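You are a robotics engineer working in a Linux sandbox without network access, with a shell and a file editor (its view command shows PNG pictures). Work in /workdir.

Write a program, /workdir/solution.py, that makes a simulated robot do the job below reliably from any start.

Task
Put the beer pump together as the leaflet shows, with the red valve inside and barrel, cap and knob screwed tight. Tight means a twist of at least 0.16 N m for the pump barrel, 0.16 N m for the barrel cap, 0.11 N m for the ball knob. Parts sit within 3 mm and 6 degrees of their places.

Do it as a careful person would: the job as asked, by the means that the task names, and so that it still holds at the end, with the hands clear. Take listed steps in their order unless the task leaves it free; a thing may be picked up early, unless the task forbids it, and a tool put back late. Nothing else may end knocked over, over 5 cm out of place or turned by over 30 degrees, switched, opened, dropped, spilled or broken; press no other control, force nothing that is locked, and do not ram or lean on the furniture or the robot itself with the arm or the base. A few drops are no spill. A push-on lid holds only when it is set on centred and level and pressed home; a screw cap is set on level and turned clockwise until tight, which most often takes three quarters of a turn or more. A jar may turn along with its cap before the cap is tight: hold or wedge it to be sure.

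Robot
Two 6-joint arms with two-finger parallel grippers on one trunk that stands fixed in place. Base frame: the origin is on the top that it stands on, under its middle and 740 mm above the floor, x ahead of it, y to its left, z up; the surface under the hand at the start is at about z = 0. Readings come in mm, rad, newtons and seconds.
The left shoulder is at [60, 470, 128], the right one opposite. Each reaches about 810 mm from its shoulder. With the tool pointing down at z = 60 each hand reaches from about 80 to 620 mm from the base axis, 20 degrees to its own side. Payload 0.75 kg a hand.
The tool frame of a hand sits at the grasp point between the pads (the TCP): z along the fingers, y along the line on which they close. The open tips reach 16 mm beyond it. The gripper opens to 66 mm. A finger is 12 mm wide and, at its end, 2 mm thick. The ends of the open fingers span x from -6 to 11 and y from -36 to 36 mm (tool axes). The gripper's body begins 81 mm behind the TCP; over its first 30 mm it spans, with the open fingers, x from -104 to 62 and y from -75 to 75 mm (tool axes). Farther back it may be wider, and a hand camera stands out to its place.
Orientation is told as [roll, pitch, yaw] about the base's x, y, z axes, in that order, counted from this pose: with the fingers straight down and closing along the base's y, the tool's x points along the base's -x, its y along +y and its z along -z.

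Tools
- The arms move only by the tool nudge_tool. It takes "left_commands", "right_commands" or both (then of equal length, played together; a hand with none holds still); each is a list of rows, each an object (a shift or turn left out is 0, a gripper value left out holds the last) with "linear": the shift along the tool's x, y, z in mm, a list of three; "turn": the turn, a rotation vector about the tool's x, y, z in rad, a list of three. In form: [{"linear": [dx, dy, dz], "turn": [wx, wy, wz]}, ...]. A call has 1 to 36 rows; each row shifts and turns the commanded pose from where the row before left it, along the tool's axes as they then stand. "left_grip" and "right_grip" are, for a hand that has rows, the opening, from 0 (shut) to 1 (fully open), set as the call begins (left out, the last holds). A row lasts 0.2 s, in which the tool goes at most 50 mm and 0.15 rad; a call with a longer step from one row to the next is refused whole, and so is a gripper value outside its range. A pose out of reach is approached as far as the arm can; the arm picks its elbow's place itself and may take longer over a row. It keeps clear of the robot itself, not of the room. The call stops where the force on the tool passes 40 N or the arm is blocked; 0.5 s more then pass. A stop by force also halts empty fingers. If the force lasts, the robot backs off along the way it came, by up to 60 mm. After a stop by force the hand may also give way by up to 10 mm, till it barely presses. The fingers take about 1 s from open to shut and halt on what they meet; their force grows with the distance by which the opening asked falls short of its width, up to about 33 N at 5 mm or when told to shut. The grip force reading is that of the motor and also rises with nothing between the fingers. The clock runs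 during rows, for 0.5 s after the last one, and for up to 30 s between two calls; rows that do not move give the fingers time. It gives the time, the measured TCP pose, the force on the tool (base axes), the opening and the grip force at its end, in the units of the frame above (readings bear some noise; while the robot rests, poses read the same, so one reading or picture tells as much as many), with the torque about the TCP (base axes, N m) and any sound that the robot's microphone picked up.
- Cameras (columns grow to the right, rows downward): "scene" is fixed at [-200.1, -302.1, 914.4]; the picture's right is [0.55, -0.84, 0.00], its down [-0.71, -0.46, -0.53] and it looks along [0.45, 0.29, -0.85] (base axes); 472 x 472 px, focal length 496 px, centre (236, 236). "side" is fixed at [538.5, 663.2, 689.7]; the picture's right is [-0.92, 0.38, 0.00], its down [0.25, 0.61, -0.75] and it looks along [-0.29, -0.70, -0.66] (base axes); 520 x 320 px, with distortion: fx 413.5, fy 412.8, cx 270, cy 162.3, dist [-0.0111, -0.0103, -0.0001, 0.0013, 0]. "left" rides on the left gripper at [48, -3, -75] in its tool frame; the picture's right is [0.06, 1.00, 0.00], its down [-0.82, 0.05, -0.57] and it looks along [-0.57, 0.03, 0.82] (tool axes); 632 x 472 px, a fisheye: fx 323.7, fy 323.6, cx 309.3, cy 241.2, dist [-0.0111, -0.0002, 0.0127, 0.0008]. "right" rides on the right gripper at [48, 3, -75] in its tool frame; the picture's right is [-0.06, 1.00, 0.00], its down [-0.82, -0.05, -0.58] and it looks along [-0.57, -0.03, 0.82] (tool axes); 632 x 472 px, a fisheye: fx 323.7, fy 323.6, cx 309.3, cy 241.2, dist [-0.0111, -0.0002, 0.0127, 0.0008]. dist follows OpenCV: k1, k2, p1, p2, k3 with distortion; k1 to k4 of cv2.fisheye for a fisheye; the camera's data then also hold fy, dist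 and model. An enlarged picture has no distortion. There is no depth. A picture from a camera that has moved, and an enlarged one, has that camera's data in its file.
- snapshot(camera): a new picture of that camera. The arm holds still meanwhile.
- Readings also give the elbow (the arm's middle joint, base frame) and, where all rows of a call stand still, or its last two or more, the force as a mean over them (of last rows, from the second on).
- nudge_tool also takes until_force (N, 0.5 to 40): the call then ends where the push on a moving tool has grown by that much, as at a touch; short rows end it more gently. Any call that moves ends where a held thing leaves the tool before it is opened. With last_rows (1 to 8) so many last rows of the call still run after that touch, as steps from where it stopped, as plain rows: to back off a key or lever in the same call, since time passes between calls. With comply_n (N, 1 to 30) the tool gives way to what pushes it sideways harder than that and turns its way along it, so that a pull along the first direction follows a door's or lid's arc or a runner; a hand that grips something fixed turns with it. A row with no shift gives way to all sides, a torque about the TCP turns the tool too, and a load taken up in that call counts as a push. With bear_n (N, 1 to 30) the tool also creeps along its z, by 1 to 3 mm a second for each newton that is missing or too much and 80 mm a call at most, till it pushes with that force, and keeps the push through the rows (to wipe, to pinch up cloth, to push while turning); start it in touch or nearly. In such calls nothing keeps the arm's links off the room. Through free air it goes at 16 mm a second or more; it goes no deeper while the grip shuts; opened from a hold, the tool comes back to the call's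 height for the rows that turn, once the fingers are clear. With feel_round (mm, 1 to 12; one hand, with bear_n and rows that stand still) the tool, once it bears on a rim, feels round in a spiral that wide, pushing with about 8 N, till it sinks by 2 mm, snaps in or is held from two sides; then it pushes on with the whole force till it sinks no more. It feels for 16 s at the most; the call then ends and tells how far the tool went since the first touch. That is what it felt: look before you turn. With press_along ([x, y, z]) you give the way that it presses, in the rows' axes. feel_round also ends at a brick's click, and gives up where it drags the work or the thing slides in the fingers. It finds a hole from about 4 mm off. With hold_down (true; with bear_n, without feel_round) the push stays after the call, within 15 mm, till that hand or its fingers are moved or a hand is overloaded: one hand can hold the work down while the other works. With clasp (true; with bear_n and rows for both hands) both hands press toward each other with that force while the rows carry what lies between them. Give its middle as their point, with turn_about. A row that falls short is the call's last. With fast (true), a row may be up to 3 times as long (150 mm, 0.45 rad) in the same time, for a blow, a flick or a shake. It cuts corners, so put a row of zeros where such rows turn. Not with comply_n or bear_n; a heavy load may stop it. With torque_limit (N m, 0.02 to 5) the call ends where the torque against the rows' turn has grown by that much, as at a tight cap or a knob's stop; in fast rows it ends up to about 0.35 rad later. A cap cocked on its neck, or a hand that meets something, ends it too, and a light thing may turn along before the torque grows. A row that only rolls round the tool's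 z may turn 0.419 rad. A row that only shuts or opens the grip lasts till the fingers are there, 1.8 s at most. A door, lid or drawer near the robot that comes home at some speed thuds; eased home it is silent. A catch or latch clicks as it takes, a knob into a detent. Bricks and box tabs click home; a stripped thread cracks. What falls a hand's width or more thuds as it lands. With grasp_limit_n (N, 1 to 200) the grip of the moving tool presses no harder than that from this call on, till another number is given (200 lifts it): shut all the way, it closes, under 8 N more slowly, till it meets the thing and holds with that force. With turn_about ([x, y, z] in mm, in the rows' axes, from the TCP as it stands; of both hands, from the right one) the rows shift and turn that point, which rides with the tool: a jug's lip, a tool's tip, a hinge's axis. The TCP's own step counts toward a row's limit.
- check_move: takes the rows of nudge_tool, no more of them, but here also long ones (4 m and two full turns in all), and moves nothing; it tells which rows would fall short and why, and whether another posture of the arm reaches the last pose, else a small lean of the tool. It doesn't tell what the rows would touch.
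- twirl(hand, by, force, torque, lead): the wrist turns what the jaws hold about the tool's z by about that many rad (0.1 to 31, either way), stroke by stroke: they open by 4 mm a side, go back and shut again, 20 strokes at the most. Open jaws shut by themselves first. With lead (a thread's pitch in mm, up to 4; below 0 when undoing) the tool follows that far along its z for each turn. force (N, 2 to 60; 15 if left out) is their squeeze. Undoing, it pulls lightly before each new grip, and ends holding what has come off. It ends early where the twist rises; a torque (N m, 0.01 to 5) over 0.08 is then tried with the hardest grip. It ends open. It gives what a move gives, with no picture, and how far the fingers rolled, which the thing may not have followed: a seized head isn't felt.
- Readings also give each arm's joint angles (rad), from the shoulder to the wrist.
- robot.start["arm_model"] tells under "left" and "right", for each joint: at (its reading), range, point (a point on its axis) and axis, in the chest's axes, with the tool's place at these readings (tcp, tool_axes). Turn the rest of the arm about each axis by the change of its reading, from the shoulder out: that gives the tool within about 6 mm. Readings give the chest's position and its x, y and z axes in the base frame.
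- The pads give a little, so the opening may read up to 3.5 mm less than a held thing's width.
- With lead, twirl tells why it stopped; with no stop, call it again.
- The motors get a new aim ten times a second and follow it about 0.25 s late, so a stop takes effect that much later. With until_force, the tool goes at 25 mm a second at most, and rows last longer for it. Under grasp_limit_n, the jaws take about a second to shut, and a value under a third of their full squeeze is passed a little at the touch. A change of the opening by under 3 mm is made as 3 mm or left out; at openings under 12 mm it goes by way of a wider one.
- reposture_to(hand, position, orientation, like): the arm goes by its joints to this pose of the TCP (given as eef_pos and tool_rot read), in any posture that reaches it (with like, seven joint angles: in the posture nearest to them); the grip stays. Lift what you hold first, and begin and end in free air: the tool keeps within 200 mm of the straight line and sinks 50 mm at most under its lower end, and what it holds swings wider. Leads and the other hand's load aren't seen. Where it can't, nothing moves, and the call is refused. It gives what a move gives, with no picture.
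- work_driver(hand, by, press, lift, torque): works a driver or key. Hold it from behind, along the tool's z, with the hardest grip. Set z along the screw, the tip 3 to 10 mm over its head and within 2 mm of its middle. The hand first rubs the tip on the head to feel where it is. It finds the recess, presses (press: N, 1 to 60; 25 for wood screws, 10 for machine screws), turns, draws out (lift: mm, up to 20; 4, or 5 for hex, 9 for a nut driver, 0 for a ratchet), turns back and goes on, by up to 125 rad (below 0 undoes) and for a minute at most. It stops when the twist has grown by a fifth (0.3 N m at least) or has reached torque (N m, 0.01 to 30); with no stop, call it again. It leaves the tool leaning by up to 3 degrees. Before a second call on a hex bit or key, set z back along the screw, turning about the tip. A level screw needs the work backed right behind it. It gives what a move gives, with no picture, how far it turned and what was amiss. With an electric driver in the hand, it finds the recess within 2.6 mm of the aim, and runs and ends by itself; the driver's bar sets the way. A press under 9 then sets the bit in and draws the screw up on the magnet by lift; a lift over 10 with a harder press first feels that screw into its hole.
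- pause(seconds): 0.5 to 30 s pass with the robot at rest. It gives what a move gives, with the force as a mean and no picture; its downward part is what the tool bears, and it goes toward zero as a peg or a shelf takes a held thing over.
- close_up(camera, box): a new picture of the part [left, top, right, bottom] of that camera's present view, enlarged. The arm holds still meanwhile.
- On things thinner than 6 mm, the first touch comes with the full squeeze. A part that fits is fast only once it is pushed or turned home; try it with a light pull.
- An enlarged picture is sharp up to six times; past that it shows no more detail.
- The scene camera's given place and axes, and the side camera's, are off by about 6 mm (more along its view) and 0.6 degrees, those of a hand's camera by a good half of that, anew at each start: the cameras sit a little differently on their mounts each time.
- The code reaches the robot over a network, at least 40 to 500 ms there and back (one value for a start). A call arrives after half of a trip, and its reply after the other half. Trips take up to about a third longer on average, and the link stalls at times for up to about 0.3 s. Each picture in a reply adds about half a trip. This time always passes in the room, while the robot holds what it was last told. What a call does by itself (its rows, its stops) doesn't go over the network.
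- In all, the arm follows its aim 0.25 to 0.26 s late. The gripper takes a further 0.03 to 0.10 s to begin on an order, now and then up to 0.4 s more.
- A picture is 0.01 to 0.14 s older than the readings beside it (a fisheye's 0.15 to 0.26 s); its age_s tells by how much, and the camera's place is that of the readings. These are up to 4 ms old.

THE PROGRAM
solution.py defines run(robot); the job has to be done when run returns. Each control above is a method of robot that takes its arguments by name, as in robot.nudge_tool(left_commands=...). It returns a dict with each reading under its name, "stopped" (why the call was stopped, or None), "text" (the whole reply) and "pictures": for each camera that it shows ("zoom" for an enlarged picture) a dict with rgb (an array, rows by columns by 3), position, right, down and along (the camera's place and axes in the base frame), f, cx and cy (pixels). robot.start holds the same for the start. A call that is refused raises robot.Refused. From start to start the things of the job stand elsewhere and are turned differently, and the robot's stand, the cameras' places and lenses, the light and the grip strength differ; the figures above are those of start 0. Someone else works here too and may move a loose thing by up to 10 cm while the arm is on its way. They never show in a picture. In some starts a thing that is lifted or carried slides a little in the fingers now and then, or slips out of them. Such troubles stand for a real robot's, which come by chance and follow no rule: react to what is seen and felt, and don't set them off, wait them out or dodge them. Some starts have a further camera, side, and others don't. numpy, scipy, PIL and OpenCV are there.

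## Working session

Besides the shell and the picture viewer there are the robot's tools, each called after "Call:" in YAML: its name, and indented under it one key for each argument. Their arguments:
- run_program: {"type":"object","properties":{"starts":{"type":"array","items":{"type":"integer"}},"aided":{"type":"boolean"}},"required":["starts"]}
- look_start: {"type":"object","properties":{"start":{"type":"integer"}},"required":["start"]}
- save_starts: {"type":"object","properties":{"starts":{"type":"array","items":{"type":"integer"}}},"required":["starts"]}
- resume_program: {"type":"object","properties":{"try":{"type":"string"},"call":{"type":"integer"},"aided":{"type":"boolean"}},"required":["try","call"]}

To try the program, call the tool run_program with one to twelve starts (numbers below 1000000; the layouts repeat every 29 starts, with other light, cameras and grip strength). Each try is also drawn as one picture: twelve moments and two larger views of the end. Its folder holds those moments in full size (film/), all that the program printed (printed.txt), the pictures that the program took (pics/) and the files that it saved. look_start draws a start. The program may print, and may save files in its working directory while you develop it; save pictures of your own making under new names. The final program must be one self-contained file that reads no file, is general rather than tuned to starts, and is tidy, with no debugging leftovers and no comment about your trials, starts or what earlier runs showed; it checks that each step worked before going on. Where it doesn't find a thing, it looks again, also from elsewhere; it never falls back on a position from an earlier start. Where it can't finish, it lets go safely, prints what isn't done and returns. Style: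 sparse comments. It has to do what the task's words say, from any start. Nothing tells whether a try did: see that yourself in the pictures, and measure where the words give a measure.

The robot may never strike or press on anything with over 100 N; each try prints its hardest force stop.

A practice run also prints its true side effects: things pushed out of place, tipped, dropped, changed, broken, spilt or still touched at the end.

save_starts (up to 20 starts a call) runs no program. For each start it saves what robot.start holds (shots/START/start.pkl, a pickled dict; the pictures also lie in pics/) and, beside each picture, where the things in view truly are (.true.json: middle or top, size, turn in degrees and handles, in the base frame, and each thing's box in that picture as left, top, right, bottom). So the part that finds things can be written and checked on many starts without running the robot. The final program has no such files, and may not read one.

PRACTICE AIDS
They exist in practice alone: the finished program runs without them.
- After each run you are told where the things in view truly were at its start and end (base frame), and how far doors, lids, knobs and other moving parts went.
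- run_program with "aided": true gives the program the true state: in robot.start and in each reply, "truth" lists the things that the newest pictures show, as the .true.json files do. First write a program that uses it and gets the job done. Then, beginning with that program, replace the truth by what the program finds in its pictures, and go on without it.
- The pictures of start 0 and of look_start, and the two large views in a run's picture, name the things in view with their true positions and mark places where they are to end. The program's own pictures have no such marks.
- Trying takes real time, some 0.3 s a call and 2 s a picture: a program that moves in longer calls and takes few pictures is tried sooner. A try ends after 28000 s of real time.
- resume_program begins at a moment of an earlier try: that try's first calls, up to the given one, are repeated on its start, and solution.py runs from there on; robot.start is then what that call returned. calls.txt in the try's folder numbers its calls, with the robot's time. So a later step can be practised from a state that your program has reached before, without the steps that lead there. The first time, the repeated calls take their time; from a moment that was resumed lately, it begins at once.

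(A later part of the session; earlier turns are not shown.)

View /workdir/v/a.png

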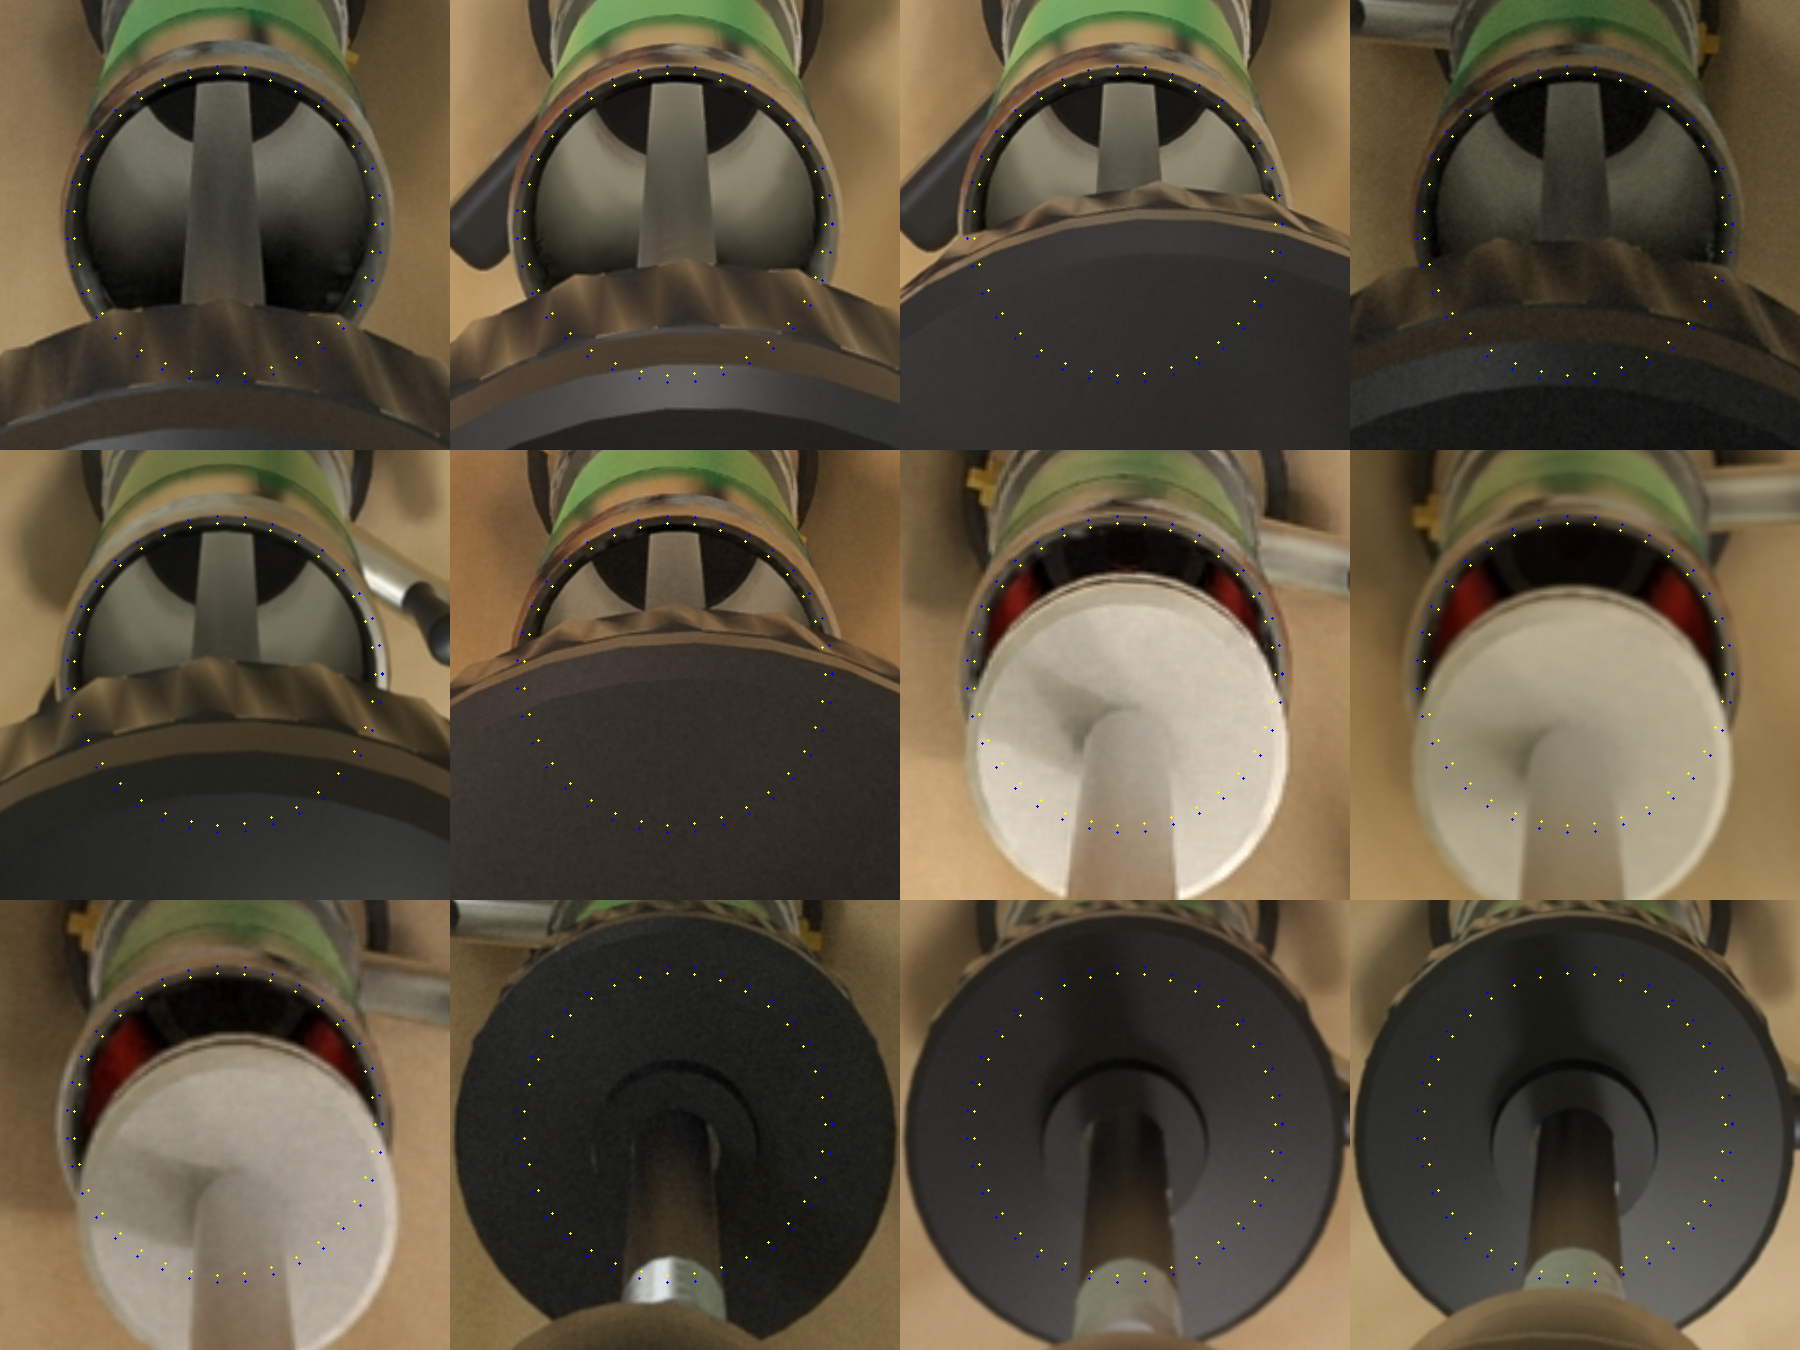

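```bash
cd /workdir && ls && wc -l src/*.py && cat build.sh && cat src/a_kin.py src/b_fit.py
```

```text
__pycache__
build.sh
dev.py
exp
old
ov.py
ovs.py
pics
runs
sheet.py
shots
show.py
solution.py
src
start0
v
  181 src/a_kin.py
  310 src/b_fit.py
  136 src/c_shapes.py
  367 src/d_arm.py
  124 src/e_world.py
  234 src/f_senses.py
  178 src/g_handling.py
  392 src/h_pump.py
 1922 total
#!/bin/bash
cd /workdir; cat src/*.py "$@" > solution.py; python -m py_compile solution.py
"""Assembles the beer pump: valve, barrel, plunger, cap and knob, in the leaflet's order."""
import copy
from collections import namedtuple
from functools import cached_property

import cv2
import numpy as np
from scipy.optimize import least_squares
from scipy.spatial import ConvexHull
from scipy.spatial.distance import cdist
from scipy.spatial.transform import Rotation


class Trouble(Exception):
    """A step didn't work out; the caller may look again and retry."""


# ---------------------------------------------------------------- geometry

UP = np.array([0.0, 0.0, 1.0])
DOWNWARD = np.diag([-1.0, 1.0, -1.0])
ALL_ROUND = np.arange(24) * np.pi / 12


def vec(*a):
    return np.array(a, float)


def norm(v):
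    return float(np.linalg.norm(v))


def unit(v):
    v = np.asarray(v, float)
    return v / (np.linalg.norm(v, axis=-1, keepdims=True) + 1e-12)


def rot(v):
    return cv2.Rodrigues(np.asarray(v, float))[0]


def rotvec(R):
    return Rotation.from_matrix(R).as_rotvec()


def heading(a):
    return vec(np.cos(a), np.sin(a), 0.0)


def bearing(v):
    return float(np.arctan2(v[1], v[0]))


def wrap(a):
    return (a + np.pi) % (2 * np.pi) - np.pi


def angle(a, b):
    return float(np.arccos(np.clip(unit(a) @ unit(b), -1, 1)))


def swing(a, b):
    """The smallest rotation that takes direction a to direction b."""
    a, b = unit(a), unit(b)
    c = np.cross(a, b)
    if norm(c) < 1e-9 and a @ b < 0:
        return rot(np.pi * unit(np.cross(a, vec(1, 0, 0) if abs(a[2]) > 0.5 else UP)))
    return rot(unit(c) * np.arctan2(norm(c), a @ b))


class Pose:
    def __init__(self, p=(0, 0, 0), R=None):
        self.p = np.array(p, float)
        self.R = np.eye(3) if R is None else np.array(R, float)

    def __matmul__(self, o):
        return Pose(self.p + self.R @ o.p, self.R @ o.R)

    def __call__(self, x):
        return np.asarray(x, float) @ self.R.T + self.p

    def inv(self):
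        return Pose(-self.R.T @ self.p, self.R.T)

    def moved(self, d):
        return Pose(self.p + d, self.R)

    def at(self, height):
        return self.p + height * self.R[:, 2]

    @property
    def z(self):
        return self.R[:, 2]


def nudged(pose, d):
    return Pose(pose.p + d[:3], rot(d[3:]) @ pose.R)


def offset(pose, base):
    return np.r_[pose.p - base.p, rotvec(pose.R @ base.R.T)]


def spun(pose, turns):
    return [Pose(pose.p, pose.R @ rot(UP * a)) for a in turns]


def segment_distance(X, a, b):
    t = np.clip((X - a) @ (b - a) / ((b - a) @ (b - a)), 0, 1)
    return np.linalg.norm(X - a - t[..., None] * (b - a), axis=-1)


def tool_axes(yaw, lean=0.0):
    """Fingers down, the camera looking toward yaw; lean tips the fingers toward yaw as well."""
    return rot(UP * yaw) @ rot([0, -lean, 0]) @ DOWNWARD


# ---------------------------------------------------------------- an arm's joints

SIDE = {"left": 1.0, "right": -1.0}
UPPER, FORE, HAND, CRANK = 305.85, 300.0, 199.7, 0.1958
Q_LOW = vec(-3.05, -1.81, 0.04, -3.05, 0.25, -3.05)
Q_HIGH = vec(3.05, 1.22, 3.10, 3.05, 2.19, 3.05)


def shoulder(hand):
    return vec(60.0, 470.0 * SIDE[hand], 128.0)


def about(axis, a):
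    R = np.zeros(np.shape(a) + (3, 3))
    i, j = (axis + 1) % 3, (axis + 2) % 3
    R[..., axis, axis] = 1
    R[..., i, i] = R[..., j, j] = np.cos(a)
    R[..., j, i] = np.sin(a)
    R[..., i, j] = -np.sin(a)
    return R


def chain(hand, q):
    """For one posture or many: the tool's place and axes, the elbow, the wrist and the joints' axes."""
    s = -SIDE[hand]
    R0 = about(2, s * q[..., 0])
    elbow = shoulder(hand) + UPPER * (R0 @ about(1, q[..., 1] + CRANK))[..., 2]
    R1 = R0 @ about(1, q[..., 1] + q[..., 2]) @ about(2, s * q[..., 3])
    wrist = elbow + FORE * R1[..., 2]
    R = R1 @ about(1, q[..., 4]) @ about(2, s * q[..., 5])
    axes = np.stack([s * R0[..., 2], R0[..., 1], R0[..., 1], s * R1[..., 2], R1[..., 1], s * R[..., 2]], -2)
    return wrist + HAND * R[..., 2], R, elbow, wrist, axes


def forward(hand, q):
    return Pose(*chain(hand, np.asarray(q, float))[:2])


def gravity(hand, q, load=0.0):
    """Roughly the torque about each joint (N m) of the arm's weight and of a load on the TCP (N)."""
    p, R, elbow, wrist, axes = chain(hand, q)
    masses = ((1.0, elbow, 2), (0.9, wrist, 3), (0.7, p + R @ vec(-15, 0, -100), 6), (load / 9.81, p, 6))
    origins = np.stack([p * 0 + shoulder(hand)] * 2 + [elbow] + [wrist] * 3, -2)
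    return sum(-9.81e-3 * m * np.cross(axes, x[..., None, :] - origins)[..., 2] * (np.arange(6) < n)
               for m, x, n in masses)


def inverse(hand, p, R, flipped=False):
    """The elbow-up posture for one pose or many; NaN where the arm is too short."""
    s, f = -SIDE[hand], -1 if flipped else 1
    x, y, z = np.moveaxis(p - HAND * R[..., 2] - shoulder(hand), -1, 0)
    d = np.sqrt(x * x + y * y + z * z)
    d = np.where((d > 100) & (d < UPPER + FORE - 0.2), d, np.nan)
    head, dip = np.arctan2(y, x), np.arctan2(np.hypot(x, y), z)
    a = dip - np.arccos((UPPER ** 2 + d * d - FORE ** 2) / (2 * UPPER * d))
    b = dip + np.arccos((FORE ** 2 + d * d - UPPER ** 2) / (2 * FORE * d))
    M = about(1, -b) @ about(2, -head) @ R
    return np.stack([s * head, a - CRANK, b - a + CRANK, s * np.arctan2(f * M[..., 1, 2], f * M[..., 0, 2]),
                     f * np.arccos(np.clip(M[..., 2, 2], -1, 1)), s * np.arctan2(f * M[..., 2, 1], -f * M[..., 2, 0])], -1)


def leeway(q):
    """How far a posture is from the joints' limits and from a stretched elbow (rad)."""
    return np.nan_to_num(np.minimum(np.minimum(q - Q_LOW, Q_HIGH - q).min(-1), (q[..., 2] - 0.33) / 2), nan=-1.0)


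# ---------------------------------------------------------------- pictures

class View:
    """A picture with its lens; `at` is the camera's pose in the frame that things are fitted in."""

    def __init__(self, pic, at=None):
        self.rgb = pic["rgb"]
        self.h, self.w = self.rgb.shape[:2]
        self.f = float(pic["f"])
        self.scale = vec(self.f, pic.get("fy", self.f))
        self.centre = vec(pic["cx"], pic["cy"]) - 0.5
        self.model, self.dist = pic.get("model"), pic.get("dist")
        self.told = Pose(pic["position"], rot(rotvec(np.c_[pic["right"], pic["down"], pic["along"]])))
        self.at = at or self.told
        # For every fourth pixel, how far off the nearest thing is that stands in the way.
        self.front = np.full((self.h // 4 + 2, self.w // 4 + 2), np.inf)

    def project(self, X):
        x = (np.asarray(X, float) - self.at.p) @ self.at.R
        if self.model != "fisheye":
            return x[..., :2] / np.maximum(x[..., 2:], 1.0) * self.scale + self.centre
        r = np.hypot(x[..., 0], x[..., 1]) + 1e-9
        t = np.minimum(np.arctan2(r, x[..., 2]), 1.6)
        return x[..., :2] * (t * self.bulge(t) / r)[..., None] * self.scale + self.centre

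    def bulge(self, t):
        s, k = t * t, self.dist
        return 1 + s * (k[0] + s * (k[1] + s * (k[2] + s * k[3])))

    def ray(self, px):
        u = (np.asarray(px, float) - self.centre) / self.scale
        if self.model != "fisheye":
            return unit(np.concatenate([u, np.ones_like(u[..., :1])], -1)) @ self.at.R.T
        d = t = np.linalg.norm(u, axis=-1, keepdims=True) + 1e-9
        for _ in range(5):
            t = d / self.bulge(t)
        return np.concatenate([u * np.sin(t) / d, np.cos(t)], -1) @ self.at.R.T

    def on_level(self, px, z):
        d = self.ray(px)
        return self.at.p + d * (z - self.at.p[2]) / np.minimum(d[..., 2:], -1e-3)

    def behind(self, balls=(), hulls=()):
        """The same view with these balls and convex things standing in it."""
        rays = self.ray(4.0 * np.moveaxis(np.indices(self.front.shape)[::-1], 0, -1))
        front = np.where(rays @ self.at.z > 0.5, self.front, 0.0)
        for ball in balls:
            to = ball[:3] - self.at.p
            along = rays @ to
            gap = ball[3] ** 2 - to @ to + along ** 2
            hit = (gap > 0) & (along > 0)
            front[hit] = np.minimum(front[hit], along[hit] - np.sqrt(gap[hit]))
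        for corners in hulls:
            front = np.minimum(front, entry(ConvexHull(corners).equations, self.at.p, rays))
        out = copy.copy(self)
        out.front = front
        return out

    def shows(self, px, distance=1e4):
        ok = (px[..., 0] >= 3) & (px[..., 0] < self.w - 4) & (px[..., 1] >= 3) & (px[..., 1] < self.h - 4)
        i = np.where(ok[..., None], np.round(px / 4), 0).astype(int)
        return ok & (self.front[i[..., 1], i[..., 0]] > distance)

    def sees(self, X):
        return self.shows(self.project(X), np.linalg.norm(X - self.at.p, axis=-1))

    @cached_property
    def smooth(self):
        return cv2.GaussianBlur(self.rgb.astype(np.float32), (0, 0), 0.9)

    @cached_property
    def tones(self):
        """Per pixel: darkness, redness against greenness, and paleness."""
        r, g, b = np.moveaxis(self.smooth, 2, 0)
        grey = (r + g + b) / 3
        return np.dstack([-grey, (r - g) * 1.5, (b - 0.6 * r) * 1.8]) / (float(np.percentile(grey, 80)) + 10)


def entry(faces, eye, rays):
    """How far along each ray a convex solid begins; infinite where the ray misses it."""
    slope = rays @ faces[:, :3].T + 1e-12
    t = -(eye @ faces[:, :3].T + faces[:, 3]) / slope
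    enter, leave = np.where(slope < 0, t, -np.inf).max(-1), np.where(slope > 0, t, np.inf).min(-1)
    return np.where((enter < leave) & (leave > 0), enter, np.inf)


def sample(img, px):
    px = np.asarray(px, np.float32)
    flat = px.reshape(-1, 2)
    flat = np.concatenate([flat, np.zeros((500 - len(flat) % 500, 2), np.float32)]).reshape(-1, 500, 2)
    out = cv2.remap(img, flat, None, cv2.INTER_LINEAR, borderMode=cv2.BORDER_REPLICATE)
    return out.reshape((-1,) + img.shape[2:])[:px.size // 2].reshape(px.shape[:-1] + img.shape[2:])


# ---------------------------------------------------------------- shapes and their edges

AIR, PLAIN, RED, GREEN, BLACK, SHADE, MIRROR, WHITE = range(8)


class Shape:
    """A solid made of turned pieces, rods, balls and rounded bars; its edge points lie `grain` apart."""

    def __init__(self, grain=2.5):
        self.solids, self.rings, self.rods, self.balls = [], [], [], []
        self.grain, self.floor = grain, -1.0

    def turned(self, stuff, outline, bore=0.0, rings=None, sides=True):
        o = np.array(outline, float)
        zs = o[:, 1] + 1e-4 * np.arange(len(o))

        def inside(X, e):
            r, z = np.hypot(X[..., 0], X[..., 1]), X[..., 2]
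            reach = np.minimum(np.interp(z - e, zs, o[:, 0]), np.interp(z + e, zs, o[:, 0]))
            return (z > zs[0] + e) & (z < zs[-1] - e) & (r < reach - e) & (r > (bore + e if bore else -1))
        wide = o[:, 0].max()
        self.solids.append((stuff, inside, vec(-wide, -wide, zs[0]), vec(wide, wide, zs[-1])))
        self.rings += [(r, z * UP, False) for r, z in (o if rings is None else o[list(rings)])]
        if sides:
            self.rods += [(a[1] * UP, b[1] * UP, a[0], b[0]) for a, b in zip(o, o[1:]) if b[1] - a[1] > 2.5]
        return self

    def crease(self, *rings):
        self.rings += [(r, z * UP, True) for r, z in rings]
        return self

    def rod(self, stuff, a, b, ra, rb, edges=True):
        a, b = vec(*a), vec(*b)

        def inside(X, e):
            t = np.clip((X - a) @ (b - a) / ((b - a) @ (b - a)), 0, 1)
            return np.linalg.norm(X - a - t[..., None] * (b - a), axis=-1) < ra + (rb - ra) * t - e
        self.solids.append((stuff, inside, np.minimum(a - ra, b - rb), np.maximum(a + ra, b + rb)))
        if edges:
            self.rods.append((a, b, ra, rb))
        return self

    def ball(self, stuff, c, r):
        c = vec(*c)
        self.solids.append((stuff, lambda X, e: np.linalg.norm(X - c, axis=-1) < r - e, c - r, c + r))
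        self.balls.append((c, r))
        return self

    def bar(self, stuff, c, half, r):
        c, core = vec(*c), vec(*half) - r
        self.solids.append((stuff, lambda X, e: np.linalg.norm(np.maximum(np.abs(X - c) - core, 0), axis=-1) < r - e,
                            c - half, c + half))
        for k in range(3):
            for s in ((1, 1), (1, -1), (-1, 1), (-1, -1)):
                self.rods.append((c + core * np.insert(s, k, -1), c + core * np.insert(s, k, 1), r, r))
        return self

    def joined(self, other, d):
        out = Shape(self.grain)
        out.solids = self.solids + [(stuff, lambda X, e, inside=inside: inside(X - d, e), low + d, high + d)
                                    for stuff, inside, low, high in other.solids]
        out.rings = self.rings + [(r, c + d, crease) for r, c, crease in other.rings]
        out.rods = self.rods + [(a + d, b + d, ra, rb) for a, b, ra, rb in other.rods]
        out.balls = self.balls + [(c + d, r) for c, r in other.balls]
        return out

    def above(self, floor):
        out = copy.copy(self)
        out.floor = floor
        return out

    def circle(self, r, c, F=np.eye(3)):
        a = np.linspace(0, 2 * np.pi, max(int(6.3 * r / self.grain), 12), endpoint=False)
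        return c + np.c_[r * np.cos(a), r * np.sin(a), 0 * a] @ F.T, np.c_[-np.sin(a), np.cos(a), 0 * a] @ F.T

    def outline(self, eye):
        """Candidate edge points as seen from eye: places, tangents and whether each is a crease."""
        pieces = [(*self.circle(r, c), crease) for r, c, crease in self.rings]
        for a, b, ra, rb in self.rods:
            u, n = unit(b - a), max(int(norm(b - a) / self.grain), 2)
            along = (eye - a) @ u
            out = eye - a - along * u
            c = (ra + (rb - ra) * along / norm(b - a)) / (norm(out) + 1e-6)
            for s in (1, -1) if abs(c) < 1 else ():
                w = c * unit(out) + s * np.sqrt(1 - c * c) * np.cross(u, unit(out))
                run = b - a + (rb - ra) * w
                pieces.append((a + ra * w + (np.arange(n)[:, None] + 0.5) / n * run, np.tile(unit(run), (n, 1)), False))
        for c, r in self.balls:
            k = min(r / norm(eye - c), 1.0)
            pieces.append((*self.circle(r * np.sqrt(1 - k * k), c + r * k * unit(eye - c), swing(UP, eye - c)), False))
        X, T, C = zip(*pieces)
        return np.concatenate(X), np.concatenate(T), np.repeat(C, [len(x) for x in X])

    def first_hit(self, X, toward, steps, e):
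        stuff = np.zeros((len(X), len(steps)), np.uint8)
        slope = 1 / np.where(np.abs(toward) < 1e-9, 1e-9, toward)
        for s, inside, low, high in self.solids:
            a, b = (low - X) * slope, (high - X) * slope
            near, far = np.minimum(a, b).max(1), np.maximum(a, b).min(1)
            rows = np.nonzero(near < far)[0]
            i, k = np.nonzero((steps > near[rows, None]) & (steps < far[rows, None]))
            hit = inside(X[rows[i]] + steps[k, None] * toward[rows[i]], e)
            stuff[rows[i[hit]], k[hit]] = s
        return stuff[np.arange(len(X)), np.argmax(stuff > 0, 1)]

    def edges(self, eye):
        """The visible edges: place, sideways direction, foreshortening, and the stuff on either side."""
        X, T, C = self.outline(eye)
        toward = unit(eye - X)
        far = np.r_[np.arange(240, 24, -4.0), np.arange(24, 4, -1.0), np.arange(4, -0.1, -0.5)]
        free = self.first_hit(X, toward, far, 0.2) == AIR
        span = np.linalg.norm(np.cross(T, toward), axis=1)
        i = np.nonzero(free & (span > 0.2) & (X[:, 2] > self.floor))[0]
        N = unit(np.cross(T[i], toward[i]))
        plus, minus = (self.first_hit(X[i] + s * 0.6 * N, toward[i], np.r_[far, -far[-2::-1]], 0.0) for s in (1, -1))
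        use = (plus != minus) | C[i]
        return X[i][use], N[use], span[i][use], plus[use], minus[use]


def contrast(plus, minus):
    """For each edge, the mix of tones that rises across it; all zero where the way isn't known."""
    out = np.zeros((len(plus), 3))
    top, s = np.maximum(plus, minus), np.where(plus > minus, 1.0, -1.0)
    for stuff, channel, sign in ((SHADE, 0, 1), (BLACK, 0, 1), (GREEN, 1, -1), (RED, 1, 1), (WHITE, 2, 1)):
        m = (top == stuff) & (plus != minus)
        out[m, channel] = sign * s[m]
    return out


class Sight:
    """The edges of one shape in one view."""

    def __init__(self, view, shape, pose):
        self.view = view
        self.X, self.N, span, plus, minus = shape.edges(pose.inv()(view.at.p))
        self.mix = contrast(plus, minus)
        self.known = self.mix.any(1)
        self.worth = np.where(self.known, 1.0, 0.4) * span
        self.distance = np.linalg.norm(pose(self.X) - view.at.p, axis=1)
        self.place(pose)
        # Black hardly shows on black, or against the black robot behind it.
        backdrop = (np.minimum(plus, minus) == AIR) & ~view.shows(self.px)
        self.due = self.worth * np.where((np.maximum(plus, minus) == BLACK) & ((plus == minus) | backdrop), 0.25, 1)

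    def place(self, pose):
        self.px = self.view.project(pose(self.X))
        d = self.view.project(pose(self.X + 0.1 * self.N)) - self.px
        self.n = unit(d)
        self.seen = self.view.shows(self.px, self.distance)
        self.per_mm = 10 * float(np.median(np.linalg.norm(d[self.seen], axis=1))) if self.seen.any() else 1.0

    def strength(self, px, gap=1.0):
        """How well each edge shows if it lies at px (edges, places, 2)."""
        n = self.n[:, None] * gap
        d = sample(self.view.tones, px + n) - sample(self.view.tones, px - n)
        s = np.where(self.known[:, None], (d * self.mix[:, None]).sum(2), 0.7 * np.linalg.norm(d, axis=2))
        return np.where(self.view.shows(px, self.distance[:, None]), s, 0)

    def best_shift(self, reach):
        """The shift in the picture, up to reach mm, that lays the edges best, and how well it does."""
        best, reach = np.zeros(2), reach * self.per_mm
        step = max(reach / 12, 1.0)
        while True:
            g = np.arange(-round(reach / step), round(reach / step) + 1) * step
            S = best + np.stack(np.meshgrid(g, g), -1).reshape(-1, 2)
            score = self.worth @ np.clip(self.strength(self.px[:, None] + S, step), -0.1, 0.3)
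            best = S[np.argmax(score)]
            if step <= 1.5:
                return best, score.max()
            reach, step = 1.5 * step, max(step / 3, 1.0)

    def search(self, reach):
        """Each edge's offset along its normal, and the weight that it earns."""
        step = 0.5 if reach < 8 else 1.0
        t = np.arange(-np.ceil(reach) - 1, np.ceil(reach) + 1.1, step)
        s = self.strength(self.px[:, None] + t[None, :, None] * self.n[:, None])
        peak = (s[:, 1:-1] >= s[:, :-2]) & (s[:, 1:-1] > s[:, 2:])
        k = np.argmax(np.where(peak, s[:, 1:-1], -1) * np.exp(-0.7 * (t[1:-1] / reach) ** 2), 1) + 1
        i = np.arange(len(k))
        a, b, c = s[i, k - 1], s[i, k], s[i, k + 1]
        off = t[k] + step * np.clip(0.5 * (a - c) / np.minimum(a - 2 * b + c, -1e-6), -0.5, 0.5)
        return off, np.clip((b - 0.025) / 0.06, 0, 1) * peak[i, k - 1] * self.seen


# info: about the pose's shift and turn; shown: the part of the edges that is in sight;
# share: the part of those that was found; score: their length, less some of those not found.
Fit = namedtuple("Fit", "pose info shown share score")


def fit(view, shape, pose, loose, shift=0.0, reach=3.0):
    """Lays the shape's edges on the picture's. loose: how far the pose may be off (shift, turn)."""
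    hold, prior = np.diag(1 / np.square(loose)), pose
    for it, part in enumerate((None, 1, 1, 0.7, 0.5, 0.35, 0.25, 0.15, 0.1, 0.1)):
        if it in (0, 2, 6):
            s = Sight(view, shape, pose)
        s.place(pose)
        if s.seen.sum() < 8:
            return Fit(prior, np.zeros((6, 6)), 0.0, 0.0, 0.0)
        if part is None:
            off, w, r = s.n @ s.best_shift(shift)[0], s.seen * 1.0, 6.0
        else:
            r = max(reach * part * s.per_mm, 2.0)
            off, w = s.search(r)
        J = np.stack([((view.project(nudged(pose, e * np.eye(6)[k])(s.X)) - s.px) * s.n).sum(1) / e
                      for k, e in enumerate((0.05, 0.05, 0.05, 5e-4, 5e-4, 5e-4))], 1)
        d, pull = np.zeros(6), -hold @ offset(pose, prior)
        for _ in range(5):
            k = w * s.worth / (1 + ((off - J @ d) / (0.35 * r)) ** 2) / (1.2 + 0.25 * r + 0.12 * s.per_mm) ** 2
            info = J.T @ (J * k[:, None])
            d = np.linalg.solve(info + hold, pull + J.T @ (k * off))
        pose = nudged(pose, d)
    total = s.due @ s.seen
    good = s.due @ ((w > 0.25) & (np.abs(off - J @ d) < 1.0 + 0.2 * s.per_mm))
    return Fit(pose, info, total / s.due.sum(), good / total, (good - 0.5 * (total - good)) * shape.grain)
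```

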